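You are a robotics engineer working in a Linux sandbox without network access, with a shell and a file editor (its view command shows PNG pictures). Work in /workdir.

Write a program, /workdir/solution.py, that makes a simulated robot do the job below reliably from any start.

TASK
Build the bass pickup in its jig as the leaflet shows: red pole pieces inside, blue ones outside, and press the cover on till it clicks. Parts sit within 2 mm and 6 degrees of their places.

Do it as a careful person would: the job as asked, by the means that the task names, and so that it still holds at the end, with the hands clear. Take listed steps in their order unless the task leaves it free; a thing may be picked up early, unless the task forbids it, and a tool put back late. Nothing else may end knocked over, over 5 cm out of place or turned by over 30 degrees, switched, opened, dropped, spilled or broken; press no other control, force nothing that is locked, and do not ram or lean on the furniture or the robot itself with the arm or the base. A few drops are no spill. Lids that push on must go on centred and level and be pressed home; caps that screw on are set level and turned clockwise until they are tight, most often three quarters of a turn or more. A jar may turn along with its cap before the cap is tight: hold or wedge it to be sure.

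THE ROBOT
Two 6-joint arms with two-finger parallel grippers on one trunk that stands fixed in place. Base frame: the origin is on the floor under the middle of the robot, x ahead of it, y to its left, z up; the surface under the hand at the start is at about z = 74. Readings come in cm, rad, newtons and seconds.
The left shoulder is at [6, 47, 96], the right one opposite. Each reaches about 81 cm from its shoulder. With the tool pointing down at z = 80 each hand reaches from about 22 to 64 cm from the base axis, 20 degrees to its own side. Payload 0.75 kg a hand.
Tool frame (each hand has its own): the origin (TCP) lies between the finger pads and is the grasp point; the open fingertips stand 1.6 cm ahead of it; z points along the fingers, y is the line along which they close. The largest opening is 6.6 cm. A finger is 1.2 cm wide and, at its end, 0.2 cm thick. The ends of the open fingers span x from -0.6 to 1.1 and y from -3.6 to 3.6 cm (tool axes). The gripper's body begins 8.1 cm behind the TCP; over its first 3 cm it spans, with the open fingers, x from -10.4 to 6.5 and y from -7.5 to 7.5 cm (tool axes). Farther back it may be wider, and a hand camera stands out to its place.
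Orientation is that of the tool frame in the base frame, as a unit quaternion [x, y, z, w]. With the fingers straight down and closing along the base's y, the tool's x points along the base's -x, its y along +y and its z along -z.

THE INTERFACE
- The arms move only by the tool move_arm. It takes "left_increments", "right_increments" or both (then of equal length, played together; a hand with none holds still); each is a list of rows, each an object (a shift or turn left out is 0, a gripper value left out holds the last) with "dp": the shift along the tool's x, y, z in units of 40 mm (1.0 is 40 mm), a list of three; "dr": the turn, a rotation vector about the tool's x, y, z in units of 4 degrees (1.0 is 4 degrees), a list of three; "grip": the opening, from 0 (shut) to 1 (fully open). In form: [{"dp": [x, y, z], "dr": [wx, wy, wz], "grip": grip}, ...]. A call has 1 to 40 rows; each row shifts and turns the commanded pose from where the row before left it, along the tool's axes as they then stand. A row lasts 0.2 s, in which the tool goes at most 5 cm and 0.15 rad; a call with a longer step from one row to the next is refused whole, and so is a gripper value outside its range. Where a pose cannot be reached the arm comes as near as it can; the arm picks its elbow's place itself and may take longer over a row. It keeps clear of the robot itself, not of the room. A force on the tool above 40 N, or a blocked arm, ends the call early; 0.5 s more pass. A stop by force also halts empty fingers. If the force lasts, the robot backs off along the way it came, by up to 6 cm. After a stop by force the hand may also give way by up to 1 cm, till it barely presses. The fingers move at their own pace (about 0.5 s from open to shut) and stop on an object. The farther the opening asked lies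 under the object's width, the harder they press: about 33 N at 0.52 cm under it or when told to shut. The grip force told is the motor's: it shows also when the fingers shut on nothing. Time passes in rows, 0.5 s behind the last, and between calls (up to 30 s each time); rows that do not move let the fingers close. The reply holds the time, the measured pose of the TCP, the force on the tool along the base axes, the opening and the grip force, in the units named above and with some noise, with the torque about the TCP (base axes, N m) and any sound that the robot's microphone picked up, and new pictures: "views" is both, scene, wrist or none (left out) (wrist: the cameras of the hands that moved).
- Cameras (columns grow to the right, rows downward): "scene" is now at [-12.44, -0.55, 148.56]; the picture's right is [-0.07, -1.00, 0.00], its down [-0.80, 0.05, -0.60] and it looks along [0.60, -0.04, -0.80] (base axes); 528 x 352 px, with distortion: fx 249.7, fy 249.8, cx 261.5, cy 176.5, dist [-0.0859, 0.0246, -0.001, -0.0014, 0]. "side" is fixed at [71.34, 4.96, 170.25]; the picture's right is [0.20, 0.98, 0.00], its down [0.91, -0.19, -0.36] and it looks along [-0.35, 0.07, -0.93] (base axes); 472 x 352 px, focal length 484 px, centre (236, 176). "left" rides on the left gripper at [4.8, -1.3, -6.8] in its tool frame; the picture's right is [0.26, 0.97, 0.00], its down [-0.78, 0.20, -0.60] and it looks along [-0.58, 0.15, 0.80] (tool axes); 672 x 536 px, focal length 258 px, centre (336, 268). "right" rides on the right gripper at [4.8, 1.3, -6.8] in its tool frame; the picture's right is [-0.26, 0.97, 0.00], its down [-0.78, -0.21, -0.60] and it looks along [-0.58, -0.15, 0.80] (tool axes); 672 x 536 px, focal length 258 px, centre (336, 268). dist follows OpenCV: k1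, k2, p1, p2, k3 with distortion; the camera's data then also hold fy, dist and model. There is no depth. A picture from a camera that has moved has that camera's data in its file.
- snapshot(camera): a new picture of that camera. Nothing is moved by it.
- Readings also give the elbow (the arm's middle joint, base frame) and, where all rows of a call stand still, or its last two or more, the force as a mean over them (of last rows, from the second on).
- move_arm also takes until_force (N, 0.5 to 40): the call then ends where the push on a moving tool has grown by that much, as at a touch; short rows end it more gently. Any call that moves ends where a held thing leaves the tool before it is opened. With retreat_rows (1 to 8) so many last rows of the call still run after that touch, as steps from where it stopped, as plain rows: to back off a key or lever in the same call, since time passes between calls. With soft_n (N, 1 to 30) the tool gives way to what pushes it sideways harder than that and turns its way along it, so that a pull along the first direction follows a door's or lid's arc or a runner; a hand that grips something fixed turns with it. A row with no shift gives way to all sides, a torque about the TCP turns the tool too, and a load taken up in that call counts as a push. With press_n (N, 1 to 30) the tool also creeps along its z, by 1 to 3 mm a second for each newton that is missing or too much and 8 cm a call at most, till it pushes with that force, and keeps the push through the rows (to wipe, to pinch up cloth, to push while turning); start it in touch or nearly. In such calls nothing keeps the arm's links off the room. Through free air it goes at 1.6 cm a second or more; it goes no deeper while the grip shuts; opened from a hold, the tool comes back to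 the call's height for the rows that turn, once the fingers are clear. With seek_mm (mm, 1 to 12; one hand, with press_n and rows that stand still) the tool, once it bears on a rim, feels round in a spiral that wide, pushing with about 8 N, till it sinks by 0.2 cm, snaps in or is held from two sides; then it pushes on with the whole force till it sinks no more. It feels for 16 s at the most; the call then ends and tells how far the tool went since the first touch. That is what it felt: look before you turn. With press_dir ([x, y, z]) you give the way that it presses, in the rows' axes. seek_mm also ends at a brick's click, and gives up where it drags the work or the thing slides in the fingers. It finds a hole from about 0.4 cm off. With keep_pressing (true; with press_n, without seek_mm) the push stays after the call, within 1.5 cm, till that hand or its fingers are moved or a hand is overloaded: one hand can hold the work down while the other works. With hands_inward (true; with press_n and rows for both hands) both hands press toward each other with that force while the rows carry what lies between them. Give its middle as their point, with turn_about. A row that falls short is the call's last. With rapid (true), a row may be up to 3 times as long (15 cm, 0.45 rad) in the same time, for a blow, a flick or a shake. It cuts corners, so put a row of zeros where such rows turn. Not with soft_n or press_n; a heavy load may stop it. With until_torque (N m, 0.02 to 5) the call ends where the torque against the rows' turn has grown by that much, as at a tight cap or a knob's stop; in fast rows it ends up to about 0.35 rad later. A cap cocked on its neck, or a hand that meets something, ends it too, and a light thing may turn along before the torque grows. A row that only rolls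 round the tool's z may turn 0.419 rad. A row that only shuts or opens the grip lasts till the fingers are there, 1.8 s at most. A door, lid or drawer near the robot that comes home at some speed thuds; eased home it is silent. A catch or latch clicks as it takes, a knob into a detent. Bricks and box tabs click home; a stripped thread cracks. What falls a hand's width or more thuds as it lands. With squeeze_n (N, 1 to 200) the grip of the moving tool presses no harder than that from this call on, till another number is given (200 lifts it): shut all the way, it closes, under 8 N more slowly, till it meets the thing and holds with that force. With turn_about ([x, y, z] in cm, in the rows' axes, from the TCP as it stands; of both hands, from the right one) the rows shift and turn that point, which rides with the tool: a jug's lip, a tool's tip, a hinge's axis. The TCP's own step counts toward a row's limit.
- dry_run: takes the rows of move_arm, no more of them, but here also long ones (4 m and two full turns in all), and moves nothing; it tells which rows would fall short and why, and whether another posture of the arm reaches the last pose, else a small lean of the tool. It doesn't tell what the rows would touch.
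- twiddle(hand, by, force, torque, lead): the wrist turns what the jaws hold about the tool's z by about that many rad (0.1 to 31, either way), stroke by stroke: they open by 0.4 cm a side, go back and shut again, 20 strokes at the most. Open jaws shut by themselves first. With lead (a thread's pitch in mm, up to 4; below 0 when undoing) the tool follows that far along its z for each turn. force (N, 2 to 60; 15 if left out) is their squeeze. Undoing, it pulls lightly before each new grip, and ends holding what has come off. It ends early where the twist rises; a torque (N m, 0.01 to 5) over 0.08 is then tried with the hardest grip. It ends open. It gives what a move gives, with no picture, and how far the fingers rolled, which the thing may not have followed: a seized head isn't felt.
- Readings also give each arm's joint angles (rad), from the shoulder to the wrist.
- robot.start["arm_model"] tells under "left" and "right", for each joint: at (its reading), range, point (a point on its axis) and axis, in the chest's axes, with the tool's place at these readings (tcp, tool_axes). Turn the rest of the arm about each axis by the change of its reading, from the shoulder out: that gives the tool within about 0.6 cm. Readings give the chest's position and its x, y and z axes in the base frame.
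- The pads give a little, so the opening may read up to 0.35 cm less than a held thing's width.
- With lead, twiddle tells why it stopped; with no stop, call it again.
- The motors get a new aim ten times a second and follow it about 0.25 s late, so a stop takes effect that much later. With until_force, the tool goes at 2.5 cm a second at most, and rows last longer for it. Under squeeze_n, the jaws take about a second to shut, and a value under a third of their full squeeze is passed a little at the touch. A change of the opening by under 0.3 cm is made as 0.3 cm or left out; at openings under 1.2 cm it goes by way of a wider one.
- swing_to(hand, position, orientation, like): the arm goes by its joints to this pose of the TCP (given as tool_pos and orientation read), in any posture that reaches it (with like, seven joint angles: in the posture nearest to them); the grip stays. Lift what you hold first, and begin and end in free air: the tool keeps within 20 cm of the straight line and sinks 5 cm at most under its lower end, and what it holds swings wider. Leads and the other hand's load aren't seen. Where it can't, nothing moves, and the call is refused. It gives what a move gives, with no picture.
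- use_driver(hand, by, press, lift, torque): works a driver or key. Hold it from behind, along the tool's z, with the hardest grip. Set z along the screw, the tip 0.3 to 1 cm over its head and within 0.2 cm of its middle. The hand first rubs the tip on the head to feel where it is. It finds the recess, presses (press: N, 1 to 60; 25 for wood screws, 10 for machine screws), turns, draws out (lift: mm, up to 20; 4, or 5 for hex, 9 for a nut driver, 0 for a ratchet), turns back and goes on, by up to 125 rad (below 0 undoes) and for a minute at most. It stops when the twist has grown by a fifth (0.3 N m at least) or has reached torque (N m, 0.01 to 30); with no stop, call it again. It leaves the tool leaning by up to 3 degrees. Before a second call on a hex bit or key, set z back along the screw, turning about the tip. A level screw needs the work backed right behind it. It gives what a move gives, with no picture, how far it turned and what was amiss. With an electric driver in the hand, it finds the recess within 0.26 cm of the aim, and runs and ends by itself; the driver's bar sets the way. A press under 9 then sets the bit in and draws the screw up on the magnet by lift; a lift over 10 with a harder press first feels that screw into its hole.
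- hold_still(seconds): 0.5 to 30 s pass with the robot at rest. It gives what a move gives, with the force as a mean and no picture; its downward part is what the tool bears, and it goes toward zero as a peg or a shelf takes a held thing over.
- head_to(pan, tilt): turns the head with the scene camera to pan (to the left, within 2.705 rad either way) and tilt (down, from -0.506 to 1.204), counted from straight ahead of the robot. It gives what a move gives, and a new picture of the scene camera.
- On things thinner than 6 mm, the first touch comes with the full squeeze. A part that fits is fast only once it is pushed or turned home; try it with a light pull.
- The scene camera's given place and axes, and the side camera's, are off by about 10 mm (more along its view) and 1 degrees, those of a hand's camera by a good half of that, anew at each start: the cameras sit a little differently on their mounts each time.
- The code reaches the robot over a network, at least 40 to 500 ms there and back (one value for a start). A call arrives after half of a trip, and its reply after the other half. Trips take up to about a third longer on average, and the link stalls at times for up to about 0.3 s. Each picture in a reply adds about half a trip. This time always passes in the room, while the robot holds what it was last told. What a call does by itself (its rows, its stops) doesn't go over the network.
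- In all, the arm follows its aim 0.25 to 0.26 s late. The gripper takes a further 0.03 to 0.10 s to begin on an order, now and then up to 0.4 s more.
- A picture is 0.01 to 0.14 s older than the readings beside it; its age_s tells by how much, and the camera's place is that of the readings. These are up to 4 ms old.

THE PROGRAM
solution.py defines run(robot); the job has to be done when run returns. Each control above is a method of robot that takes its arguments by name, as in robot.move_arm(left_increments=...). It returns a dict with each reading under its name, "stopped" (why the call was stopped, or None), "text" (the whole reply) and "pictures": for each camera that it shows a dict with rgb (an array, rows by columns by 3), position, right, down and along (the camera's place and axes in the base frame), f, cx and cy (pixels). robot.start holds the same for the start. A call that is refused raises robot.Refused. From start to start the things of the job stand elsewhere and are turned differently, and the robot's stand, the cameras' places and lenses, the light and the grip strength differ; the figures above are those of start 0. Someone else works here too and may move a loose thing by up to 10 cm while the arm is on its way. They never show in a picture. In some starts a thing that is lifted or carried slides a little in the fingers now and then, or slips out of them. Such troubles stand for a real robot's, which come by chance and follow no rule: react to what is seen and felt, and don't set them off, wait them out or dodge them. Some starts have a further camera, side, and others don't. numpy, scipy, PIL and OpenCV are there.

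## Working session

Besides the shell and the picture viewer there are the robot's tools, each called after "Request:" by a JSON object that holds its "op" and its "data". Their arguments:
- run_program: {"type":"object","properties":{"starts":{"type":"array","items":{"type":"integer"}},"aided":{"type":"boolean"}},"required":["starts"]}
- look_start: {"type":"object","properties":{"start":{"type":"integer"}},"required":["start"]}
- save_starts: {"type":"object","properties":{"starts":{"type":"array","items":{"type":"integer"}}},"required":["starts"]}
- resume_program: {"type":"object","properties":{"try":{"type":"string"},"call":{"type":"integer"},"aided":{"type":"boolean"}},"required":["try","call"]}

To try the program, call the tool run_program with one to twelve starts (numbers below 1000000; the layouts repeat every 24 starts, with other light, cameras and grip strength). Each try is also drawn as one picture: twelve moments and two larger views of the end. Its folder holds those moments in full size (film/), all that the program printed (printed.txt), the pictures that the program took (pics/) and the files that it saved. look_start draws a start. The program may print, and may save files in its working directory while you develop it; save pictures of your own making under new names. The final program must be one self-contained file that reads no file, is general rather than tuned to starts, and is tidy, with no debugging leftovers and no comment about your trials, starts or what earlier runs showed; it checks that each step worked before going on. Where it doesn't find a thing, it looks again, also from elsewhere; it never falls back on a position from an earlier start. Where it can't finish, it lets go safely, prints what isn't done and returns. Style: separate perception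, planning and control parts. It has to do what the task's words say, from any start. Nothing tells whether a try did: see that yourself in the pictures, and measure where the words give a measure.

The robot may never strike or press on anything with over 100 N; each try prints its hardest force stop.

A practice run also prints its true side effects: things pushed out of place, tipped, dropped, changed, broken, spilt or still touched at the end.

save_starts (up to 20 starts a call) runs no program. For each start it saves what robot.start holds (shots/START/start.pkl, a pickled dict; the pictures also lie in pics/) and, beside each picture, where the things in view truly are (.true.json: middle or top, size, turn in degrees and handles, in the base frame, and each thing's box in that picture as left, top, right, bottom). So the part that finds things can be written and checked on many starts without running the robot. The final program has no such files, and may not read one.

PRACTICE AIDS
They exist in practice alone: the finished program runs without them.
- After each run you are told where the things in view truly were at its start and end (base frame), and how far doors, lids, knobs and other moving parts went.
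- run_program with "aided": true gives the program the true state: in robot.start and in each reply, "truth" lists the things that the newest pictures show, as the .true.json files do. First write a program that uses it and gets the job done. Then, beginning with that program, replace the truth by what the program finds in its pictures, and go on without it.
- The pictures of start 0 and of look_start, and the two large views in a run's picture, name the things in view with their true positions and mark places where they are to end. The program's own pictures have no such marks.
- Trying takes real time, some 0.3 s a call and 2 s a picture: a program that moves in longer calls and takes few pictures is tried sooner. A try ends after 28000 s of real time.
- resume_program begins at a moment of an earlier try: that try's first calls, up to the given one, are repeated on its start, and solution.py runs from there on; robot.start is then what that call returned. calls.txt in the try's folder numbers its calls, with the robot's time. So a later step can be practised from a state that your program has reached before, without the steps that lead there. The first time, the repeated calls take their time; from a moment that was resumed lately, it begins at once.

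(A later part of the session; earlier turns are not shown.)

```bash
cd /workdir && cat src/a_geometry.py src/b_models.py
```

```text
import copy
import functools
import itertools
from collections import Counter
from dataclasses import dataclass, field

import cv2
import numpy as np
from scipy.spatial import ConvexHull
from scipy.spatial.transform import Rotation

# ======================================================================================
# Geometry (cm, rad; poses are 4 x 4 matrices)
# ======================================================================================

UP = np.array([0.0, 0.0, 1.0])
DEG = np.pi / 180
inv, norm = np.linalg.inv, np.linalg.norm


def pose(rotation=None, position=(0, 0, 0)):
    T = np.eye(4)
    if rotation is not None:
        T[:3, :3] = rotation
    T[:3, 3] = position
    return T


def shift(x=0.0, y=0.0, z=0.0):
    return pose(None, (x, y, z))


def rot_y(angle):
    c, s = np.cos(angle), np.sin(angle)
    return np.array([[c, 0, s], [0, 1, 0], [-s, 0, c]])


def rot_z(angle):
    c, s = np.cos(angle), np.sin(angle)
    return np.array([[c, -s, 0], [s, c, 0], [0, 0, 1]])


def twist(x):
    """The pose with shift x[:3] and rotation vector x[3:]."""
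    return pose(cv2.Rodrigues(np.array(x[3:6], float))[0], x[:3])


def untwist(T):
    R = T[:3, :3]
    axis = np.array([R[2, 1] - R[1, 2], R[0, 2] - R[2, 0], R[1, 0] - R[0, 1]]) / 2
    sine, cosine = norm(axis), (np.trace(R) - 1) / 2
    if cosine < -0.9:
        return np.r_[T[:3, 3], Rotation.from_matrix(R).as_rotvec()]
    return np.r_[T[:3, 3], axis * (np.arctan2(sine, cosine) / sine if sine > 1e-12 else 1.0)]


def apply(T, points):
    return np.asarray(points) @ T[:3, :3].T + T[:3, 3]


def unit(v):
    return v / np.maximum(norm(v, axis=-1, keepdims=True), 1e-9)


def wrap(angle):
    return (angle + np.pi) % (2 * np.pi) - np.pi


def yaw_of(T):
    return np.arctan2(T[1, 0], T[0, 0])


def tilt_of(T):
    return np.arccos(np.clip(T[2, 2], -1, 1))


def hand_axes(heading, lean):
    """Fingers down, closing axis level, tips swung by lean toward heading.

    With a positive lean the hand camera is underneath, with a negative one on top.
    """
    return rot_z(heading) @ rot_y(np.pi - lean)


def jacobian(function, x, step=1e-5):
    base = function(x)
    return base, np.array([(function(x + step * e) - base) / step for e in np.eye(len(x))]).T


class Chain:
    """Closed-form kinematics of one arm: waist, shoulder, elbow, roll, pitch, roll."""

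    def __init__(self, start, side):
        model = start["arm_model"][side]
        chest = pose(Rotation.from_matrix(np.transpose(start["chest axes"])).as_matrix(),
                     start["chest position"])
        points, tcp = apply(chest, model["point"]), apply(chest, model["tcp"])
        self.shoulder, elbow, wrist = points[1], points[3], points[5]
        self.upper, self.fore = norm(elbow - self.shoulder), norm(wrist - elbow)
        self.hand = norm(tcp - wrist)
        self.crank = np.arccos((elbow - self.shoulder)[2] / self.upper) - model["at"][1]
        ranges = np.array(model["range"])[[0, 1, 3, 4, 5, 6]]
        self.low, self.high = ranges.T
        axes = Rotation.from_matrix(np.transpose(model["tool_axes"])).as_matrix()
        self.at_start = chest @ pose(axes, model["tcp"])

    def joints_at(self, q):
        """Elbow, wrist centre and tool pose."""
        out = np.array([np.cos(q[0]), np.sin(q[0]), 0.0])
        a, b = q[1] + self.crank, q[1] + q[2]
        elbow = self.shoulder + self.upper * (np.sin(a) * out + np.cos(a) * UP)
        wrist = elbow + self.fore * (np.sin(b) * out + np.cos(b) * UP)
        R = rot_z(q[0]) @ rot_y(b) @ rot_z(q[3]) @ rot_y(q[4]) @ rot_z(q[5])
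        return elbow, wrist, pose(R, wrist + self.hand * R[:, 2])

    def forward(self, q):
        return self.joints_at(q)[2]

    def span(self, T):
        """Distance from the shoulder to the wrist centre."""
        return norm(T[:3, 3] - self.hand * T[:3, 2] - self.shoulder)

    def inverse(self, T):
        """Elbow-up joint angles; beyond reach, those of the stretched arm."""
        d = T[:3, 3] - self.hand * T[:3, 2] - self.shoulder
        cosine = (d @ d - self.upper ** 2 - self.fore ** 2) / (2 * self.upper * self.fore)
        bend = np.arccos(np.clip(cosine, -1, 1))
        a = np.arctan2(norm(d[:2]), d[2]) - np.arctan2(self.fore * np.sin(bend),
                                                       self.upper + self.fore * np.cos(bend))
        waist = np.arctan2(d[1], d[0])
        W = (rot_z(waist) @ rot_y(a + bend)).T @ T[:3, :3]
        return np.array([waist, a - self.crank, bend + self.crank, np.arctan2(W[1, 2], W[0, 2]),
                         np.arccos(np.clip(W[2, 2], -1, 1)), np.arctan2(W[2, 1], -W[2, 0])])

    def gravity_levers(self, q):
        """Relative gravity load on the shoulder and the elbow."""
        fore = np.sin(q[1] + q[2])
        return 0.6 * np.sin(q[1] + self.crank) + 0.4 * fore, fore


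# ======================================================================================
# What the things look like
# ======================================================================================

TABLE_Z = 74.0
WORK_AREA = np.array([[18.0, -48.0], [76.0, 58.0]])
PLATE_TOP = 1.7                     # above the table
HOLE_PITCH = 1.9
HOLE_X = tuple(HOLE_PITCH * k for k in (-1.5, -0.5, 0.5, 1.5))
ROW_Y = 1.14                        # each coil's distance from the middle of the plate
PIN_X, PIN_HEIGHT = 1.9, 0.9

# Weights that turn a colour into one signed channel; ANY takes every change of colour.
ANY, BRIGHT, YELLOW = (0, 0, 0), (0.33, 0.34, 0.33), (0.5, 0.5, -1)
RED, BLUE = (0.6, -1.1, 0.5), (-0.7, -0.3, 1)


class Solid:
    """A convex body."""

    def __init__(self, corners, planes=None):
        self.corners = np.asarray(corners, float)
        if planes is None:
            planes = np.unique(ConvexHull(self.corners).equations.round(6), axis=0)
        self.planes = planes

    @classmethod
    def box(cls, x, y, z):
        return cls(list(itertools.product(x, y, z)))

    @property
    def top(self):
        return self.corners[:, 2].max()

    def outline(self, step):
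        """Points along the edges."""
        touching = (abs(self.corners @ self.planes[:, :3].T + self.planes[:, 3]) < 1e-3) * 1
        return np.vstack([np.linspace(a, b, int(norm(b - a) / step) + 2) for a, b in
                          self.corners[np.argwhere(np.triu(touching @ touching.T, 1) > 1)]])

    def moved(self, T):
        normals = self.planes[:, :3] @ T[:3, :3].T
        return Solid(apply(T, self.corners),
                     np.c_[normals, self.planes[:, 3] - normals @ T[:3, 3]])

    def distance(self, points):
        """Signed distance, a little short near corners."""
        return (points @ self.planes[:, :3].T + self.planes[:, 3]).max(axis=-1)

    def hides(self, eye, points, margin):
        """Which lines of sight pass through the body, grown by margin."""
        start = self.planes[:, :3] @ eye + self.planes[:, 3] - margin
        slope = (points - eye) @ self.planes[:, :3].T
        t = -start / np.where(abs(slope) < 1e-9, 1e-9, slope)
        enter = np.where(slope < 0, t, 0).max(axis=1)
        leave = np.where(slope >= 0, t, 1).min(axis=1)
        return enter < leave


@dataclass
class Edges:
    """Points on visible edges, the edges' directions, the way out of the face, a colour."""
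    points: np.ndarray
    tangents: np.ndarray
    outward: np.ndarray
    colour: np.ndarray
    group: np.ndarray

    @classmethod
    def of(cls, points, tangents, outward, colour=ANY, group=0):
        rows = [np.broadcast_to(np.asarray(a, float), np.shape(points))
                for a in (points, tangents, outward, colour)]
        return cls(*rows, np.full(len(points), group))

    @classmethod
    def level(cls, curve, z, colour=ANY, group=0):
        points, normals = curve
        return cls.of(points + z * UP, np.cross(UP, normals), normals, colour, group)

    @classmethod
    def line(cls, a, b, outward, colour=ANY, group=0, step=0.1):
        a, b = np.asarray(a, float), np.asarray(b, float)
        count = max(1, round(norm(b - a) / step))
        points = a + (b - a) * (np.arange(count)[:, None] + 0.5) / count
        return cls.of(points, unit(b - a), outward, colour, group)

    def __add__(self, other):
        return Edges(*(np.concatenate([a, b])
                       for a, b in zip(vars(self).values(), vars(other).values())))

    def __getitem__(self, keep):
        return Edges(*(a[keep] for a in vars(self).values()))

    def moved(self, T):
        R = T[:3, :3].T
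        return Edges(apply(T, self.points), self.tangents @ R, self.outward @ R, self.colour,
                     self.group)

    def facing(self, eye):
        return np.sum((eye - self.points) * self.outward, axis=1) > 0


def circle(radius, count, x=0.0, y=0.0):
    angles = (np.arange(count) + 0.5) * 2 * np.pi / count
    normals = np.c_[np.cos(angles), np.sin(angles), np.zeros(count)]
    return normals * radius + (x, y, 0), normals


def rounded_box(length, width, radius, count):
    """Evenly spaced points, with normals, round a rectangle with rounded corners."""
    a, b = length / 2 - radius, width / 2 - radius
    arc = np.pi / 2 * radius
    s = (np.arange(count // 4) + 0.5) / (count // 4) * (b + arc + a)
    angle = np.clip((s - b) / radius, 0, np.pi / 2)
    normals = np.c_[np.cos(angle), np.sin(angle), 0 * s]
    points = np.c_[a - np.maximum(s - b - arc, 0), np.minimum(s, b), 0 * s] + radius * normals
    mirrors = [(sx, sy, 1) for sx in (1, -1) for sy in (1, -1)]
    return np.vstack([points * m for m in mirrors]), np.vstack([normals * m for m in mirrors])


OUTLINE, HOLES, FOOT = 0, 1, 2      # groups of edges


class Slab:
    """A flat part with holes. Its origin is the middle of its foot, x is its long axis."""

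    def __init__(self, length, width, height, corner, holes=(), colour=ANY, foot=True):
        self.length, self.width, self.height, self.foot = length, width, height, foot
        self.rim = rounded_box(length, width, corner, 160)
        self.top = Edges.level(self.rim, height, colour, OUTLINE)
        for x, y, radius in holes:
            ring = circle(radius, 20 if radius > 0.3 else 8, x, y)
            self.top += Edges.level(ring, height, ANY, HOLES)
        rim = self.rim[0][np.r_[True, np.any(np.diff(self.rim[1], axis=0) != 0, axis=1)]]
        self.solid = Solid(np.vstack([rim, rim + height * UP]))

    def edges(self, eye):
        if not self.foot:
            return self.top
        foot = Edges.level(self.rim, 0.0, ANY, FOOT)[::2]
        return self.top + foot[np.sum(unit(eye - foot.points) * foot.outward, axis=1) > 0.2]


class Rod:
    """A pole piece: a steel cylinder, painted from a band upward. Its origin is its foot."""

    def __init__(self, height, band, colour, radius=0.46):
        self.height, self.band, self.colour, self.radius = height, band, colour, radius
        self.length = self.width = 2 * radius
        self.ring = circle(radius, 36)
        rim = self.ring[0][::3]
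        self.solid = Solid(np.vstack([rim, rim + height * UP]))
        self.paint = Solid(np.vstack([rim + band * UP, rim + height * UP]))
        self.middle = (band + height) / 2 * UP

    def edges(self, eye):
        top = Edges.level(self.ring, self.height, self.colour, OUTLINE)
        band = Edges.level(self.ring, self.band, self.colour, OUTLINE)
        foot = Edges.level(self.ring, 0.0, ANY, FOOT)
        near = top.facing(eye)
        top.outward = unit(top.outward + UP)
        band.outward = unit(band.outward - UP)
        edges = (top[~near if eye[2] > self.height else near] + band[near]
                 + foot[near if eye[2] > 0 else ~near])
        reach = norm(eye[:2])
        if reach > 1.5 * self.radius:
            for side in (1, -1):
                normal = rot_z(np.arctan2(eye[1], eye[0])
                               + side * np.arccos(self.radius / reach))[:, 0]
                low, mid, high = (normal * self.radius + z * UP
                                  for z in (0.05, self.band, self.height - 0.05))
                edges += Edges.line(mid, high, normal, self.colour, OUTLINE, 0.08)
                edges += Edges.line(low, mid, normal, ANY, FOOT, 0.12)
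        return edges


class Tent:
    """The leaflet. Its origin is the middle of its printed face's foot, y points behind it."""

    def __init__(self, length, depth, height):
        self.length, self.height = length, height
        a, ridge = np.array([length / 2, 0, 0]), np.array([0, depth / 2, height])
        self.solid = Solid([end + p for end in (a, -a) for p in (0, ridge, (0, depth, 0))])
        self.foot = Edges.line(-a, a, -unit(ridge), BRIGHT, FOOT, 1.0)
        self.sides = (Edges.line(a, a + ridge, unit(a), BRIGHT, OUTLINE, 1.0)
                      + Edges.line(-a, ridge - a, -unit(a), BRIGHT, OUTLINE, 1.0))

    def edges(self, eye):
        return self.foot + self.sides


class Assembly:
    """The baseplate and the parts on it, as one shape in the plate's axes."""

    def __init__(self, parts):
        self.parts, self.height = parts, 0.0

    def edges(self, eye):
        edges = PLATE.top
        for part in self.parts:
            edges = edges[~part.solid.hides(eye, edges.points, 0.07)]
        for part in self.parts:
            if isinstance(part.shape, Slab):
                own = part.shape.top.moved(part.T)
                for other in self.parts:
                    if other is not part:
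                        own = own[~other.solid.hides(eye, own.points, 0.07)]
                edges += own
        return edges


LEAFLET = Tent(42.0, 19.3, 26.5)
RACK = Slab(12.16, 7.56, 1.6, 0.02, [(x, y, 0.52) for x in (-4.5, -1.5, 1.5, 4.5)
                                     for y in (-2.2, 2.2)], foot=False)
RACK_FLANGE = Solid.box((-7.5, 7.5), (-3.78, 3.78), (0, 0.8))
TABLE = Solid.box((-50, 150), (-150, 150), (0, TABLE_Z))
JIG = [Solid.box((-7.1, 7.1), (-4.4, 4.4), (-PLATE_TOP, -0.35)),      # round the plate's top
       Solid.box((-5.8, 5.8), (-3.7, 3.7), (-PLATE_TOP, 0.05))]
PLATE = Slab(9.6, 5.4, 0.0001, 0.4, colour=YELLOW, foot=False)
COIL = Slab(8.4, 2.17, 1.27, 1.084,
            [(x, 0, 0.475) for x in HOLE_X] + [(x, 0, 0.16) for x in (-PIN_X, PIN_X)])
COVER = Slab(8.91, 4.94, 1.72, 0.52, [(x, y, 0.535) for x in HOLE_X for y in (-ROW_Y, ROW_Y)])
SHAPES = {"black coil": COIL, "cream coil": COIL, "cover": COVER,
          "red pole": Rod(2.08, 1.16, RED), "blue pole": Rod(1.86, 0.95, BLUE)}

# The leaflet's steps: each part and its seat in the plate's axes, whose y points to the leaflet.
STEPS = ([("black coil", shift(0, ROW_Y)), ("cream coil", shift(0, -ROW_Y))]
         + [(name, shift(x, y)) for name, columns in (("red pole", HOLE_X[1:3]),
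                                                      ("blue pole", HOLE_X[::3]))
            for y in (ROW_Y, -ROW_Y) for x in columns]
         + [("cover", shift())])

# The hand, in tool axes. A finger is given by sections (z, least x, greatest x, thickness).
FULL_OPENING, PAD_GIVE = 6.6, 0.35
TIP, TIP_HALF_WIDTH = np.array([0.35, 0.0, 1.65]), 0.53      # the middle of the fingers' ends
FINGER_SECTIONS = ((1.65, -0.18, 0.88, 0.2), (-1.8, -1.9, 1.5, 1.9), (-3.2, -2.8, 2.75, 2.45),
                   (-6.9, -2.4, 2.4, 2.45))


def finger_piece(lower, upper, side):
    return Solid([(x, side * t, z) for z, x0, x1, thickness in (lower, upper)
                  for x in (x0, x1) for t in (0, thickness)])


FINGER_PIECES = [(side, finger_piece(lower, upper, side)) for side in (1, -1)
                 for lower, upper in zip(FINGER_SECTIONS, FINGER_SECTIONS[1:])]
HAND_BODY = [Solid.box((-2.4, 3.2), (-7.6, 7.6), (-9.4, -6.8)),
             Solid.box((-3.8, 2.4), (-3.2, 3.2), (-23.0, -9.0)),
             Solid([(x, y, z) for x, z in ((5.9, -6.6), (6.7, -7.9), (5.1, -9.1), (4.4, -7.2))
                    for y in (-2.5, 2.5)]),
             Solid([(x, y, z) for x, z in ((-10.3, -8.7), (-11.4, -11), (-7.4, -13.2), (-3.8, -11))
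                    for y in (-2.6, 2.6)])]


@functools.lru_cache(64)
def finger_solids(opening):
    return [piece.moved(shift(y=side * opening / 2)) for side, piece in FINGER_PIECES]
```

```bash
cd /workdir && cat src/g_planning.py
```

```text
# ======================================================================================
# Planning
# ======================================================================================

LONGEST_SPAN = 60.0
JOINT_MARGINS = np.array([0.18, 0.06, 0.18, 0.18, 0.18, 0.18])
TRAVEL_HEIGHT = TABLE_Z + 7.0       # of the fingertips
HOVER = 2.5                         # above a grasp

# How far the fingers' lowest corner reaches below the top of a part that they hold.
GRIP_DEPTH = {"black coil": 0.65, "cream coil": 0.42, "cover": 1.0, "red pole": 0.8, "blue pole": 0.8}
GRASP_PLAY, RELEASE_PLAY = 1.6, 0.55        # the opening beyond a part's width
PRESSING_CORNER = TIP - (TIP_HALF_WIDTH, 0, 0)


def raised(T, height):
    return shift(z=height) @ T


def tip_of(tool):
    return apply(tool, TIP)


@functools.lru_cache(64)
def hand_shape(opening):
    """The hand's bodies, and points on their edges."""
    fingers = finger_solids(opening)
    points = [s.outline(0.3 if s.corners[:, 2].max() > 0 else 1.0) for s in fingers + HAND_BODY]
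    return fingers + HAND_BODY, np.unique(np.vstack(points).round(3), axis=0)


def clearance(tool, opening, obstacles, load=None):
    """The least distance of the hand, and of the points that it carries, from the obstacles."""
    solids, points = hand_shape(round(opening, 1))
    points = apply(tool, points if load is None else np.vstack([points, load]))
    least = 10.0
    for obstacle in obstacles:
        if obstacle.distance(tool[:3, 3]) < 24:
            least = min(least, obstacle.distance(points).min())
        if least < 0:
            break
        if obstacle.distance(tool[:3, 3]) < 12 and obstacle is not TABLE:
            corners = apply(inv(tool), obstacle.corners)
            least = min(least, *(solid.distance(corners).min() for solid in solids))
    return least


def strain(model, tool, tolerance=0.0):
    """How awkward a pose is for an arm; infinite where it is out of reach by over tolerance."""
    span, q = model.chain.span(tool), model.joints_for(tool)
    room = np.min(np.minimum(q - model.chain.low, model.chain.high - q) / JOINT_MARGINS)
    if span > LONGEST_SPAN + tolerance or room < 1 - tolerance or q[4] < 0.22 - 0.1 * tolerance:
        return np.inf
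    return (max(span - 56.5, 0) / 2) ** 2 + (max(0.55 - q[4], 0) / 0.2) ** 2 + max(2.2 - room, 0)


def lifted(tool):
    return raised(tool, max(TRAVEL_HEIGHT - tip_of(tool)[2], 0))


def joint_path(stations, step):
    """Joint angles from station to station, no joint turning by more than step at a time."""
    return [a + (b - a) * t for a, b in zip(stations, stations[1:])
            for t in np.linspace(0, 1, int(abs(b - a).max() / step) + 2)[1:]]


def plan_route(model, start, goal, opening, obstacles, load=None):
    """Stations in joint angles from one pose to another, clear of the obstacles, or None."""
    first, last = model.joints_for(lifted(start)), model.joints_for(lifted(goal))
    margin = min(2.0, *(clearance(model.tool(q), opening, obstacles, load) - 0.2
                        for q in (first, last)))
    halfway = model.tool((first + last) / 2)
    inward = unit((model.chain.shoulder - halfway[:3, 3]) * (1, 1, 0))
    for up, back in ((0, 0), (3, 0), (5, 5), (9, 10), (14, 15), (20, 20)):
        via = (first + last) / 2
        via[:3] = model.joints_for(shift(*(up * UP + back * inward)) @ halfway)[:3]
        stations = [first, via, last] if up else [first, last]
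        if all(clearance(model.tool(q), opening, obstacles, load) > margin
               for q in joint_path(stations, 0.07)):
            return stations
    return None


def aimed_at(model, point, heading, lean, distance):
    """The tool pose from which the camera has the point clear of the fingers."""
    spot = apply(model.mount, unit(np.array([0, -0.55, 1.0])) * distance)
    return pose(hand_axes(heading, lean), point) @ shift(*-spot)


def bearing(model, point):
    x, y, _ = point - model.chain.shoulder
    return np.arctan2(y, x)


def plate_view(model, jig, taken, obstacles, margin):
    """The view of the baseplate in the posture that is most unlike those taken so far."""
    rim, options = apply(jig, PLATE.top.points), []
    for turn, lean, distance in itertools.product(range(-165, 180, 30), (-40, -25, 5, 20, 35),
                                                  (15, 18, 22, 28)):
        tool = aimed_at(model, jig[:3, 3], bearing(model, jig[:3, 3]) + turn * DEG, lean * DEG,
                        distance)
        if strain(model, tool) < 3:
            q = model.joints_for(tool)
            novelty = min([norm((q - other) * (3, 2, 2, 1, 2, 0.5)) for other in taken], default=0)
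            options.append((0.06 * distance - novelty, tool))
    for _, tool in sorted(options, key=lambda option: option[0]):
        if (clearance(tool, FULL_OPENING, obstacles) > margin
                and model.camera(tool, FULL_OPENING).sees(rim, margin=margin / 10).mean() > 0.9):
            return tool
    return None


def table_cells():
    cells = np.array([(x, y, TABLE_Z + 1) for x in np.arange(*WORK_AREA[:, 0], 3.0)
                      for y in np.arange(*WORK_AREA[:, 1], 3.0)])
    return cells[on_table(cells, -2)]


def well_seen(camera, points, screens):
    sight = camera.eye - points
    return (camera.sees(points, screens, 0.8) & (norm(sight, axis=1) < 34)
            & (unit(sight)[:, 2] > 0.55))


def search_view(model, cells, weights, obstacles):
    """The worth and the tool pose of the view that shows most of the weighted cells."""
    options = []
    for cell in cells[np.random.default_rng(int(weights.sum() * 99)).choice(
            len(cells), 14, p=weights / weights.sum())]:
        for turn, lean in itertools.product(range(-150, 151, 60), (-40, -25, 5, 20)):
            tool = aimed_at(model, cell, bearing(model, cell) + turn * DEG, lean * DEG, 24)
            if strain(model, tool) < 3 and tip_of(tool)[2] > TRAVEL_HEIGHT + 2:
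                seen = well_seen(model.camera(tool, FULL_OPENING), cells, obstacles[1:2])
                options.append((weights[seen].sum(), tool))
    for worth, tool in sorted(options, key=lambda option: -option[0]):
        if clearance(tool, FULL_OPENING, obstacles) > 3:
            return worth, tool
    return 0, None


def seat_view(model, load, seat, bench):
    """The tool pose above a seat from which the held part hides least of the work."""
    above = raised(seat, entry_height(load.name) + 2.4) @ inv(load.T)
    across = unit(above[:3, 1] * (1, 1, 0))
    assembly, options = Assembly(bench.fitted), []
    for a, b in itertools.product((0, -2.5, 2.5, -5, 5), (0, -2.5, 2.5)):
        tool = shift(*(a * across + b * np.cross(UP, across))) @ above
        if strain(model, tool) < 5 and clearance(tool, load.shape.width, bench.obstacles(),
                                                 load.solid.corners) > 1.0:
            camera = model.camera(tool, load.shape.width)
            points = apply(bench.plate, assembly.edges(apply(inv(bench.plate), camera.eye)).points)
            shown = camera.sees(points, [load.solid.moved(tool)], 0.2).sum()
            options.append((min(shown, 110) - 6 * np.hypot(a, b), tool))
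    return max(options, key=lambda option: option[0], default=(0, above))[1]


def inspection_view(model, tool, thing, bench):
    """A pose near the tool's from which the camera sees a fitted part at a slant."""
    rim, options = apply(bench.plate, PLATE.top.points), []
    for offset in itertools.product(range(-9, 10, 3), range(-9, 10, 3), (0, 3)):
        moved = shift(*offset) @ lifted(tool)
        if strain(model, moved) < 3:
            camera = model.camera(moved, FULL_OPENING)
            sight = camera.eye - thing.middle
            shown = 2 * share_shown(camera, thing, []) + camera.sees(rim).mean()
            slant = np.arccos(unit(sight)[2])
            options.append((abs(slant / DEG - 35) / 12 + norm(sight) / 6 - 3 * shown, moved))
    for _, moved in sorted(options, key=lambda option: option[0]):
        if clearance(moved, FULL_OPENING, bench.obstacles()) > 1.2:
            return moved
    return lifted(tool)


def press_pose(model, point, obstacles):
    """The easiest pose in which the shut fingers' lowest corner is on a point, or None."""
    options = []
    for heading, lean in itertools.product(range(0, 360, 10), range(9, 46, 3)):
        tool = pose(hand_axes(heading * DEG, -lean * DEG), point) @ shift(*-PRESSING_CORNER)
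        cost = strain(model, tool) + strain(model, lifted(tool)) / 2 + (lean / 28) ** 2
        if cost < np.inf:
            room = clearance(tool, 0.0, obstacles)
            options.append((cost + 12 * max(0.45 - room, 0), room, tool))
    return min((option for option in options if option[1] > 0), key=lambda option: option[0],
               default=[None])[-1]


def entry_height(name):
    """How high above its seat a part meets what it has to slip into or over."""
    return PIN_HEIGHT if SHAPES[name] is COIL else COIL.height


def release_height(name):
    """How high above its seat a part is let go, with the fingers clear of the coils' tops."""
    if name in ("black coil", "cover"):
        return 0.12
    return max(GRIP_DEPTH[name] - SHAPES[name].height + COIL.height + 0.2, 0.45)


@dataclass(eq=False)
class Grasp:
    """A way to hold a part: the tool's pose in the part's axes."""
    model: ArmModel
    tool: np.ndarray
    cost: float
    skew: float = 0.0               # the shutting fingers turn the part by this much

    @property
    def taking(self):
        """The tool's pose in the part's axes before the fingers shut."""
        return pose(rot_z(self.skew)) @ self.tool

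    def opening(self, shape):
        return FULL_OPENING if self.skew else min(shape.width + GRASP_PLAY, FULL_OPENING)


def grasps_of(thing, models):
    """All grasps with the fingers on the part's two sides."""
    shape = thing.shape
    leans, offsets = range(6, 49, 3), (0,) if thing.is_pole else (0, -1, 1, -2, 2, -2.8, 2.8)
    if thing.is_lying:
        leans = (42, 45, 48, 51, 60, 75, 90)
    for model, degrees, side, offset in itertools.product(models, leans, (-1, 1), offsets):
        lean = side * degrees * DEG
        bite = GRIP_DEPTH[thing.name] - TIP_HALF_WIDTH * abs(np.sin(lean))
        if thing.is_lying:
            bite, offset = 0.6, side * (0.3 - TIP_HALF_WIDTH * np.cos(lean))
        tool = pose(hand_axes(0, lean), (offset, 0, shape.height - bite)) @ shift(*-TIP)
        yield Grasp(model, tool, (degrees / 28) ** 2 + (offset / 1.6) ** 2 + (side > 0) * 1.5)


def skewed(grasps, thing):
    """Grasps askew to a part's sides, for parts that lie too far away to be taken squarely."""
    skews = {COIL: (12, 20, 28, 36), COVER: (8, 14)}.get(thing.shape, ())
    return [Grasp(grasp.model, grasp.tool, grasp.cost + (skew / 12) ** 2, side * skew * DEG)
            for grasp in grasps for skew in skews for side in (-1, 1)
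            if 0.45 < abs(grasp.tool[0, 2]) < 0.7 and abs(tip_of(grasp.tool)[0]) < 2.5]


def equivalents(T, shape):
    """The poses in which a part looks the same."""
    turns = 24 if isinstance(shape, Rod) and tilt_of(T) < 45 * DEG else 2
    return [T @ pose(rot_z(2 * np.pi * k / turns)) for k in range(turns)]


class Site:
    """A place where a part is taken, left or fitted, and the hand's room there."""

    def __init__(self, T, shape, obstacles, use):
        self.shape, self.poses, self.obstacles, self.use = shape, equivalents(T, shape), obstacles, use
        self.reached, self.checked = {}, {}

    def tool(self, T, grasp):
        return T @ (grasp.taking if self.use == "take" else grasp.tool)

    def options(self, grasp):
        """The strain and the number of each pose of the part in which the grasp is in reach."""
        if grasp not in self.reached:
            costs = [strain(grasp.model, self.tool(T, grasp)) for T in self.poses]
            self.reached[grasp] = sorted((cost, k) for k, cost in enumerate(costs) if cost < np.inf)
        return self.reached[grasp]

    def room(self, T, grasp):
        """How near the hand, and a part that it turns, come to anything on the way down."""
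        opening = self.shape.width + RELEASE_PLAY if self.use == "fit" else grasp.opening(self.shape)
        tool, swept = self.tool(T, grasp), None
        if grasp.skew and self.use == "take":
            swept = apply(inv(grasp.tool), self.shape.rim[0][::4] + 0.6 * UP)
        return min(clearance(raised(tool, h), opening, self.obstacles, swept)
                   for h in (0, 0.7, 1.5, HOVER, 5))

    def best(self, grasp):
        """The cost and the part's pose of the best approach; crowded ones cost more."""
        if grasp not in self.checked:
            best = np.inf, None
            for cost, k in self.options(grasp):
                T = self.poses[k]
                if cost < best[0] and strain(grasp.model, lifted(self.tool(T, grasp))) < np.inf:
                    room = self.room(T, grasp)
                    cost += 12 * max(0.45 - room, 0) if room > 0.03 else np.inf
                    if cost < best[0]:
                        best = cost, T
            self.checked[grasp] = best
        return self.checked[grasp]


@dataclass
class Carry:
    """One pick and place: the grasp, and the part's poses before and after."""
    grasp: Grasp
    source: np.ndarray
    target: np.ndarray
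    cost: float
    thing: Thing = None
    to_seat: bool = False


def plan_carry(grasps, source, target):
    """The easiest carry from one site to another, or None."""
    bounds = []
    for grasp in grasps:
        there = target.options(grasp)
        here = source.options(grasp) if there else []
        if here:
            bounds.append((grasp.cost + there[0][0] + here[0][0], grasp))
    best = None
    for bound, grasp in sorted(bounds, key=lambda item: item[0]):
        if best and bound >= best.cost:
            break
        leaving, after = target.best(grasp)
        taking, before = source.best(grasp) if leaving < np.inf else (np.inf, None)
        cost = grasp.cost + taking + leaving
        if cost < (best.cost if best else np.inf):
            best = Carry(grasp, before, after, cost)
    return best


def site_for(bench, thing, T, use):
    return Site(T, thing.shape, bench.obstacles(thing), use)


def free_places(bench, thing):
    """Poses on open table that both hands reach, the roomiest first."""
    spots = np.array([(x, y, TABLE_Z) for x in range(32, 47, 2) for y in range(-12, 13, 3)])
    room = np.min([solid.distance(spots + 0.4 * UP) for solid in bench.screens(thing)], axis=0)
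    worth = np.minimum(room - thing.shape.length / 2, 5) - 0.08 * norm(spots[:, :2] - (38, 0), axis=1)
    for k in np.argsort(-worth)[:12:2]:
        for yaw in (0,) if thing.is_pole else (90, 60, 120, 30, 150, 0):
            T = pose(rot_z(yaw * DEG), spots[k])
            outline = apply(T, thing.shape.solid.outline(0.5) if not thing.is_pole else [(0, 0, 0.5)])
            if min(solid.distance(outline).min() for solid in bench.screens(thing)) > 1.5:
                yield T


def resting_place(bench, model, tool, load):
    """Where to leave a part, however it sits in the fingers: upright if that can be done."""
    grasp, places = Grasp(model, inv(load.T), 0), list(free_places(bench, load))
    for T in places:
        cost, T = site_for(bench, load, T, "leave").best(grasp)
        if cost < np.inf:
            return T
    for T in places:
        T = pose((tool @ load.T)[:3, :3], T[:3, 3])
        T = raised(T, TABLE_Z - apply(T, load.shape.solid.corners)[:, 2].min())
        if strain(model, T @ grasp.tool) < np.inf:
            return T
    return None


def plan_relay(bench, thing, grasps, final, target):
    """The cost and the first leg of the easiest way to the seat by way of the open table."""
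    source, relays = site_for(bench, thing, thing.T, "take"), []
    grasps = [grasp for grasp in grasps if source.options(grasp)]
    for T in free_places(bench, thing) if grasps else ():
        place = site_for(bench, thing, T, "leave")
        first = plan_carry(grasps, source, place)
        second = first and plan_carry(final, place, target)
        if second:
            first.thing = thing
            relays.append((second.cost + 0.5 * first.cost, first))
        if len(relays) >= (1 if thing.is_pole else 5):
            break
    return min(relays, key=lambda relay: relay[0], default=(np.inf, None))


def plan_step(bench, models, name, seat):
    """The next carry for a step: to the seat, or to a place from where that is easier."""
    things = [thing for thing in bench.loose if thing.name == name]
    target = Site(raised(bench.plate @ seat, release_height(name)), SHAPES[name],
                  bench.obstacles(things[0] if len(things) == 1 else None), "fit")
    final = [grasp for grasp in grasps_of(Thing(name, seat), models) if grasp.tool[0, 2] < 0]
    direct = []
    for thing in things:
        carry = tilt_of(thing.T) < 25 * DEG and plan_carry(
            final, site_for(bench, thing, thing.T, "take"), target)
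        if carry:
            carry.thing, carry.to_seat = thing, True
            direct.append(carry)
    best = min(direct, key=lambda carry: carry.cost, default=None)
    if best and (best.cost < 8 or best.thing.moves):
        return best
    for thing in sorted(things, key=lambda thing: thing.moves):
        grasps = list(grasps_of(thing, models))
        cost, carry = plan_relay(bench, thing, grasps, final, target)
        if carry is None and best is None:
            cost, carry = plan_relay(bench, thing, skewed(grasps, thing), final, target)
        if carry and (best is None or cost < best.cost):
            return carry
    return best
```

```bash
cd /workdir && cat src/h_control.py src/i_task.py
```

```text
# ======================================================================================
# Control
# ======================================================================================


class Trouble(Exception):
    """A step did not work out."""


class Slipped(Trouble):
    """The part has left the fingers."""


def stride(a, b):
    """The step between two poses, as a share of what one row may do."""
    step = untwist(inv(a) @ b)
    return max(norm(step[:3]) / 4.5, norm(step[3:]) / 0.147)


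class Arm:
    """Moves one arm so that its tool truly gets where it is sent.

    A joint rests while its command lies within a band round its reading. The command is
    therefore put at the band's edge, on the side to which the joint is to turn.
    """

    def __init__(self, robot, side):
        self.robot, self.side = robot, side
        self.model = ArmModel(robot.start, side)
        self.chain = self.model.chain
        self.command = self.chain.at_start
        self.drift = np.zeros(6)        # of the bands' middles from where they are expected
        self.sinking = 0.0              # the shoulder's lead when it was last seen going down
        self.load = None                # the part in the fingers, in tool axes
        self.clicked = False
        self.note(robot.start)

    def note(self, reply):
        self.reply = reply
        turn = Rotation.from_quat(reply[self.side + "_orientation"]).as_matrix()
        self.q = self.chain.inverse(pose(turn, reply[self.side + "_tool_pos"]))
        self.opening = reply[self.side + "_gripper_width"]
        self.clicked |= "click" in reply.get("text", "").lower()

    @property
    def tool(self):
        return self.model.tool(self.q)

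    def band(self, q):
        """The middle and half the width of each joint's band."""
        lever = self.chain.gravity_levers(q)[0]
        return (np.array([0, 16 - 30 * lever, 2, 0, -2, 0]) / 1000,
                np.array([3, 6 + 11 * abs(lever), 6, 2, 3, 2]) / 1000)

    def row_to(self, T):
        step, self.command = untwist(inv(self.command) @ T), T
        return {"dp": (step[:3] / 4).tolist(), "dr": (step[3:] / (4 * DEG)).round(6).tolist()}

    def rows_to(self, aim):
        """As few rows as will take the command to these joint angles."""
        start = self.chain.inverse(self.command)
        for count in itertools.count(1):
            poses = [self.chain.forward(q) for q in np.linspace(start, aim, count + 1)[1:]]
            if all(stride(a, b) < 1 for a, b in zip([self.command] + poses, poses)):
                return [self.row_to(T) for T in poses]

    def send(self, rows, **options):
        for first in range(0, len(rows), 40):
            self.note(self.robot.move_arm(**{self.side + "_increments": rows[first:first + 40]},
                                          **options))
            if self.reply["stopped"]:
                self.command = self.chain.forward(self.q)
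            if self.load and not self.holds(self.load):
                name, self.load = self.load.name, None
                raise Slipped(f"the {name} slipped out of the fingers")
            if self.reply["stopped"]:
                raise Trouble(f"the {self.side} arm was stopped: {self.reply['stopped']}")

    def holds(self, thing):
        return -PAD_GIVE - 0.1 < self.opening - thing.shape.width < 0.25 + 0.6 * (not thing.is_pole)

    def follow(self, path, opening=None, **options):
        """Runs through a list of joint readings, taking up each joint's slack first."""
        rows, here, sense = [], self.q, np.zeros(6)

        def aim(q):
            middle, half = self.band(q)
            return q + middle + half * sense

        for q in path:
            last, sense = sense, np.where(abs(q - here) > 0.002, np.sign(q - here), sense)
            if sense[1] != last[1]:
                rows += self.rows_to(aim(here))
            rows += self.rows_to(aim(q))
            here = q
        if opening is not None:
            rows[0]["grip"] = float(np.clip(opening / FULL_OPENING, 0, 1))
        self.drift = np.zeros(6)
        self.send(rows + [{"dp": [0, 0, 0]}], **options)

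    def straight(self, start, goal, step):
        """Joint readings along a straight line."""
        count = int(norm((goal - start)[:3, 3]) / step) + 1
        middle = tip_of(start)
        change = np.r_[tip_of(goal) - middle, untwist(goal @ inv(start))[3:]]
        return [self.model.joints_for(turned_about(start, middle, change * t))
                for t in np.linspace(0, 1, count + 1)[1:]]

    def slide(self, goal, step=0.6):
        self.follow(self.straight(self.tool, goal, step))

    def approach(self, goal):
        """Comes down to the goal from straight above, so that the shoulder ends up sinking."""
        above = raised(goal, 1.5)
        self.follow(self.straight(self.tool, above, 0.6) + self.straight(above, goal, 0.3))
        self.sinking = (self.chain.inverse(self.command) - self.q)[1]

    def travel(self, goal, obstacles, opening=None):
        """Goes up, across and down to the goal."""
        widest, load = max(self.opening, opening or 0), self.load and self.load.solid.corners
        stations = plan_route(self.model, self.tool, goal, widest, obstacles, load)
        if stations is None:
            raise Trouble(f"no free way for the {self.side} hand")
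        across = stations[:1]
        for q, ahead in itertools.pairwise(joint_path(stations, 0.015)):
            if stride(*map(self.chain.forward, (across[-1], ahead))) > 0.85:
                across.append(q)
        self.follow(self.straight(self.tool, lifted(self.tool), 1.2)[:-1] + across + stations[-1:]
                    + self.straight(lifted(goal), goal, 0.8), opening)

    def push(self, way, step=0.15, **options):
        """Shifts the command without turning it."""
        count = int(norm(way) / step) + 1
        self.send([self.row_to(shift(*np.divide(way, count)) @ self.command) for _ in range(count)],
                  **options)

    def nudge(self, held, goal, down):
        """One small step that keeps a pose, given in tool axes, plumb over the goal.

        The shoulder, which has the widest band, only ever lowers the hand. Of the other
        joints, those are turned that gain most for the slack that they must take up.
        """
        scale = np.array([0.025, 0.025, 0.15, 0.012, 0.012, 0.006])

        def error(q):
            T = self.model.tool(q) @ held
            return np.r_[(T - goal)[:3, 3], untwist(T @ inv(goal))[3:]] / scale

        aim = self.chain.inverse(self.command)
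        middle, half = self.band(self.q)
        half, lead = 0.7 * half, aim - self.q - middle
        self.drift = np.clip(self.drift, lead - half, lead + half)
        miss, J = jacobian(error, self.q)
        sink = -down / (J[2, 1] * scale[2])
        miss = (0.8 * miss + J[:, 1] * sink) * (1, 1, 0, 1, 1, 1)
        options = []
        for moving in itertools.product((0, 1), [0], *[(0, 1)] * 4):
            K = J * moving
            turn = -np.linalg.solve(K.T @ K + np.eye(6) / 0.02 ** 2, K.T @ miss)
            slack = np.sign(turn) * half - lead + self.drift
            cost = norm(miss + K @ turn) ** 2 + norm(turn / 0.02) ** 2 + 0.5 * sum(moving)
            options.append((cost + norm(slack * moving / 0.012) ** 2, turn + slack))
        step = min(options, key=lambda option: option[0])[1]
        step[1] = self.q[1] + self.sinking + sink - aim[1]
        self.send(self.rows_to(aim + step))

    def lower(self, held, goal, stop, entry=None, rubs=16):
        """Brings a pose, given in tool axes, down the plumb line till it is stop above the goal.

        Where it is held up at the entry or below, it is rubbed lightly round the line.
        Gives the height that it got to.
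        """
        heights, rub = [], 0
        for _ in range(30 + rubs):
            miss = (self.tool @ held - goal)[:3, 3]
            heights.append(miss[2])
            above = miss[2] - (stop if entry is None else entry)
            stalled = len(heights) > 3 and heights[-4] - miss[2] < 0.1
            if miss[2] < stop + 0.05 or rub >= rubs:
                break
            if above < 0.25 and (stalled or rub and above > -0.25):
                rub += 1
                reach, angle = 0.03 * np.sqrt(rub) * (entry is not None), 2.4 * rub
                self.nudge(held, shift(reach * np.cos(angle), reach * np.sin(angle)) @ goal,
                           0.25 + 0.01 * rub)
            elif above < -0.25 or above < 0.5 and norm(miss[:2]) < (0.1 if entry is None else 0.05):
                self.push(-np.clip(miss[2] - stop, 0.08, 0.14) * UP)
            else:
                self.nudge(held, goal, np.clip(0.22 * above, 0.08, 0.4) + 0.15 * stalled)
        return heights[-1]

    def bear_down(self, depth):
        """Presses on what the fingers touch till it clicks, or the command is depth beyond it.

        The loaded arm gives way upward and outward, so the command goes down and inward.
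        """
        way = -UP - 0.3 * unit((self.tool[:3, 3] - self.chain.shoulder) * (1, 1, 0))
        steps = 0
        while steps * 0.6 < depth and not self.clicked:
            self.push(0.6 * way, 0.2)
            steps += 1
        self.push(-0.6 * steps * way, 0.6)

    def grip(self, opening):
        self.send([{"grip": float(np.clip(opening / FULL_OPENING, 0, 1))}])

    def look(self):
        picture = self.robot.snapshot(camera=self.side)["pictures"][self.side]
        view = self.model.view(picture, self.opening + (PAD_GIVE if self.load else 0))
        self.q = view.q
        return view


# ======================================================================================
# The job
# ======================================================================================


class Builder:
    """Works through the leaflet's steps with one hand at a time."""

    def __init__(self, robot):
        self.arms = [Arm(robot, side) for side in ("left", "right")]
        self.bench = Bench()
        self.active = None
        self.last_seen = None           # where a part was when it got lost

    def park(self, arm):
        side = np.sign(arm.chain.shoulder[1])
        arm.travel(pose(hand_axes(-0.3 * side, 0), (30, 42 * side, TABLE_Z + 26)),
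                   self.bench.obstacles())

    def use(self, arm):
        if self.active not in (None, arm):
            self.park(self.active)
        self.active = arm

    def calibrate(self, arm):
        """Looks at the bare baseplate in many postures; gives the pictures."""
        bench, taken, pictures = self.bench, [], []
        self.use(arm)
        for count in range(16):
            if bench.jig is None:
                point = np.array([54.0, 5.0 + (0, 12, -12, 24)[count % 4], TABLE_Z])
                tool = aimed_at(arm.model, point, bearing(arm.model, point) + 0.3, 25 * DEG,
                                30 + count // 4 * 2)
            else:
                tool = plate_view(arm.model, bench.jig, taken, bench.obstacles(),
                                  6 if bench.calibration.agreeing(arm.model) < 3 else 3)
            if tool is None:
                break
            arm.travel(tool, bench.obstacles(), FULL_OPENING)
            view = arm.look()
            taken.append(view.q)
            pictures.append(view.picture)
            fit = find_plate(view, bench.jig)
            if fit is not None:
                bench.calibration.add(arm.model, view, fit)
                if bench.calibration.agreeing(arm.model) >= 9:
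                    break
        if bench.jig is None or bench.calibration.agreeing(arm.model) < 5:
            raise Trouble(f"the {arm.side} camera did not find the baseplate")
        return pictures

    def survey(self):
        """Calibrates both arms, then finds the leaflet, the rack and the parts."""
        bench = self.bench
        self.park(self.arms[1])
        pictures = [(arm.model, picture) for arm in self.arms for picture in self.calibrate(arm)]
        bench.plate = bench.jig
        bench.find_fixtures([model.view(picture, FULL_OPENING) for model, picture in pictures])
        self.search()

    def search(self):
        """Looks over the table, first where a part got lost, till all parts are found."""
        bench, cells, near = self.bench, table_cells(), self.last_seen
        weights = 1.0 * (bench.fixtures()[0].distance(cells) > 0)
        if near is not None:
            weights *= 0.04 + np.exp(-(norm((cells - near)[:, :2], axis=1) / 11) ** 2)
        for count in range(16):
            if not bench.missing() and (bench.leaflet is not None or bench.fitted or count > 7):
                break
            options = [(*search_view(arm.model, cells, weights, bench.obstacles()), arm)
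                       for arm in self.arms]
            _, tool, arm = max(options, key=lambda o: o[0] * (1.6 if o[2] is self.active else 1))
            if tool is not None:
                self.use(arm)
                arm.travel(tool, bench.obstacles(), FULL_OPENING)
                view = arm.look()
                bench.find_fixtures([view])
                bench.remeasure(view)
                bench.discover(view, anywhere=near is not None or count > 7)
                weights[well_seen(view, cells, bench.screens())] *= 0.25
        self.last_seen = None

    def locate(self, arm, thing, grasp, views):
        """Measures a thing under the hand, and makes sure that the grasp still fits it."""
        bench, planned = self.bench, thing.T
        views.append(arm.look())
        bench.loose.remove(thing)
        T = measure_loose(views, thing, bench.screens())
        if T is None:
            self.last_seen = thing.middle
            raise Trouble(f"the {thing.name} is not where it was")
        thing.T = min(equivalents(T, thing.shape), key=lambda T: norm(T - planned))
        thing.seen_from = norm(thing.middle - views[-1].eye)
        if len(views) == 1:
            bench.remeasure(views[0], [thing.solid])
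        bench.loose.append(thing)
        tool = thing.T @ grasp.taking
        if (norm(untwist(inv(planned) @ thing.T)[3:]) > 20 * DEG
                or strain(arm.model, tool, 0.5) == np.inf
                or clearance(tool, grasp.opening(thing.shape), bench.obstacles(thing)) < -0.05):
            raise Trouble(f"the {thing.name} needs another grasp")

    def take(self, arm, carry):
        """Picks a thing up."""
        bench, thing, grasp = self.bench, carry.thing, carry.grasp
        thing.T, opening, views = carry.source, grasp.opening(thing.shape), []
        arm.travel(lifted(thing.T @ grasp.taking), bench.obstacles(), opening)
        self.locate(arm, thing, grasp, views)
        arm.approach(raised(thing.T @ grasp.taking, HOVER))
        self.locate(arm, thing, grasp, views)
        arm.lower(inv(grasp.taking), thing.T, 0.05, rubs=3)
        arm.grip(0)
        bench.loose.remove(thing)
        if not arm.holds(thing):
            self.last_seen = thing.middle
            arm.grip(opening)
            raise Trouble(f"the fingers did not close on the {thing.name}")
        held = inv(grasp.tool)
        held[::2, 3] = (inv(arm.tool) @ thing.T)[::2, 3]
        arm.load = Thing(thing.name, held, moves=thing.moves)
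        arm.slide(lifted(arm.tool))

    def check_load(self, arm):
        """Measures the part in the fingers; gives the picture, and whether it was seen."""
        view = arm.look()
        held = measure_held(view, arm.load)
        if held is not None:
            arm.load.T = held
        return view, held is not None

    def let_go(self, arm, play):
        load, arm.load = arm.load, None
        arm.grip(arm.opening + play + 0.1)
        arm.slide(lifted(arm.tool))

    def set_down(self, arm, T):
        """Leaves the held part on the table."""
        bench, load = self.bench, arm.load
        arm.travel(raised(T, 3) @ inv(load.T), bench.obstacles())
        planned = load.T
        self.check_load(arm)
        if norm(untwist(inv(planned) @ load.T)[3:]) > 10 * DEG:
            raise Trouble(f"the {load.name} has turned in the fingers")
        arm.approach(raised(T, 1.2) @ inv(load.T))
        arm.lower(load.T, T, -0.1, rubs=1)
        load.moves += 1
        bench.loose.append(load.moved(arm.tool))
        self.let_go(arm, GRASP_PLAY)

    def free_hand(self):
        """Puts away what a hand still holds after a mishap."""
        arm = self.active
        if arm and arm.load:
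            arm.slide(lifted(arm.tool))
            self.check_load(arm)
            T = resting_place(self.bench, arm.model, arm.tool, arm.load)
            if T is None:
                raise Trouble(f"there is no place to leave the {arm.load.name}")
            self.set_down(arm, T)

    def insert(self, arm, seat):
        """Lowers the held part into its seat, given in the plate's axes, and lets go."""
        bench, load, entry = self.bench, arm.load, entry_height(arm.load.name)
        for attempt in range(5):
            tool = seat_view(arm.model, load, bench.plate @ seat, bench)
            if attempt:
                arm.slide(raised(arm.tool, 2.4), 0.4)
                arm.slide(tool)
            else:
                arm.travel(tool, bench.obstacles())
            view, seen = self.check_load(arm)
            screens = [load.solid.moved(view.tool)]
            bench.measure_plate(view, screens)
            goal = bench.measure_seat(view, seat, screens)
            tool = goal @ inv(load.T)
            stop = next((h for h in np.arange(release_height(load.name) - 0.05, entry - 0.17, 0.03)
                         if clearance(raised(tool, h), load.shape.width + RELEASE_PLAY,
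                                      bench.obstacles()) > 0.04), None)
            if not seen or stop is None or strain(arm.model, raised(tool, stop), 0.5) == np.inf:
                raise Trouble(f"the {load.name} sits badly in the fingers")
            arm.approach(raised(tool, entry + 1.1))
            if arm.lower(load.T, goal, stop, entry) < max(stop + 0.1, entry / 2):
                self.let_go(arm, RELEASE_PLAY)
                return
        raise Trouble(f"the {load.name} does not go in")

    def press(self, arm, thing, depth):
        """Presses on the middle of a part with the shut fingers."""
        bench, point = self.bench, apply(thing.T, thing.shape.height * UP)
        obstacles = [solid for solid in bench.obstacles() if solid.top > point[2] - 0.1]
        tool = press_pose(arm.model, point, obstacles)
        if tool is None:
            raise Trouble(f"the {thing.name} cannot be pressed")
        arm.travel(lifted(tool), bench.obstacles(), 0.0)
        arm.approach(raised(tool, 1.2))
        contact = pose(None, point)
        arm.lower(inv(tool) @ contact, contact, 0.0, rubs=1)
        arm.bear_down(depth)
        arm.slide(lifted(arm.tool))

    def inspect(self, arm, part, tool):
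        """A part that was put on its seat as it is seen there, or None."""
        bench, thing = self.bench, part.moved(self.bench.plate)
        arm.travel(inspection_view(arm.model, tool, thing, bench), bench.obstacles(), FULL_OPENING)
        view = arm.look()
        bench.measure_plate(view, [thing.solid])
        T = bench.measure_fitted(view, part)
        return None if T is None else Thing(part.name, T)

    def bring_home(self, arm, part, tool):
        """Checks a part that was put on its seat, and presses it if need be; tells if it is home."""
        bench, snaps = self.bench, part.name == "cover"
        for presses, depth in enumerate((5.0, 6.0, 6.5, None) if snaps else (0.6, 1.8, None)):
            thing = self.inspect(arm, part, tool)
            if thing is None:
                return False
            ends = np.outer((-0.3, 0.3), (part.shape.length, 0, 0))
            height = apply(thing.T, ends)[:, 2].max() - bench.plate[2, 3]
            if arm.clicked if snaps else height < 0.27 + 0.07 * presses:
                bench.fitted.append(part)
                return True
            if depth is None or height > entry_height(part.name) - 0.25:
                bench.loose.append(thing)
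                return False
            self.press(arm, thing, depth)

    def try_step(self, name, seat):
        """One pick and place toward a step; tells whether the step is done."""
        bench = self.bench
        self.free_hand()
        self.search()
        carry = plan_step(bench, [arm.model for arm in self.arms], name, seat)
        if carry is None:
            bench.loose = [thing for thing in bench.loose if thing.name != name]
            raise Trouble(f"no {name} is in reach")
        arm = next(arm for arm in self.arms if arm.model is carry.grasp.model)
        self.use(arm)
        self.take(arm, carry)
        if not carry.to_seat:
            self.set_down(arm, carry.target)
            return False
        arm.clicked = False
        try:
            self.insert(arm, pose((inv(bench.plate) @ carry.target)[:3, :3], seat[:3, 3]))
        except Slipped:
            if norm((arm.tool - bench.plate @ seat)[:2, 3]) > 3:
                raise
        if not self.bring_home(arm, Thing(name, seat), carry.target @ carry.grasp.tool):
            self.last_seen = bench.plate[:3, 3]
            raise Trouble(f"the {name} is not on its seat")
        return True

    def do_step(self, name, seat):
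        for _ in range(12):
            try:
                if self.try_step(name, seat):
                    return
            except Trouble as trouble:
                print(f"Trying again: {trouble}.")
                if isinstance(trouble, Slipped):
                    self.last_seen = tip_of(self.active.tool)
        raise Trouble(f"the {name} could not be fitted")

    def withdraw(self):
        """Leaves both hands empty and clear of the work."""
        for _ in range(3):
            try:
                self.free_hand()
                if self.active:
                    self.park(self.active)
                return
            except Trouble as trouble:
                print(f"While withdrawing: {trouble}.")


def run(robot):
    builder = Builder(robot)
    try:
        builder.survey()
        for name, seat in STEPS:
            builder.do_step(name, seat)
        print("The pickup is built and its cover has clicked home.")
    except (Trouble, robot.Refused) as trouble:
        left = [name for name, _ in STEPS[len(builder.bench.fitted):]]
        print(f"Stopped: {trouble}. Not fitted: {', '.join(left)}.")
    builder.withdraw()
```

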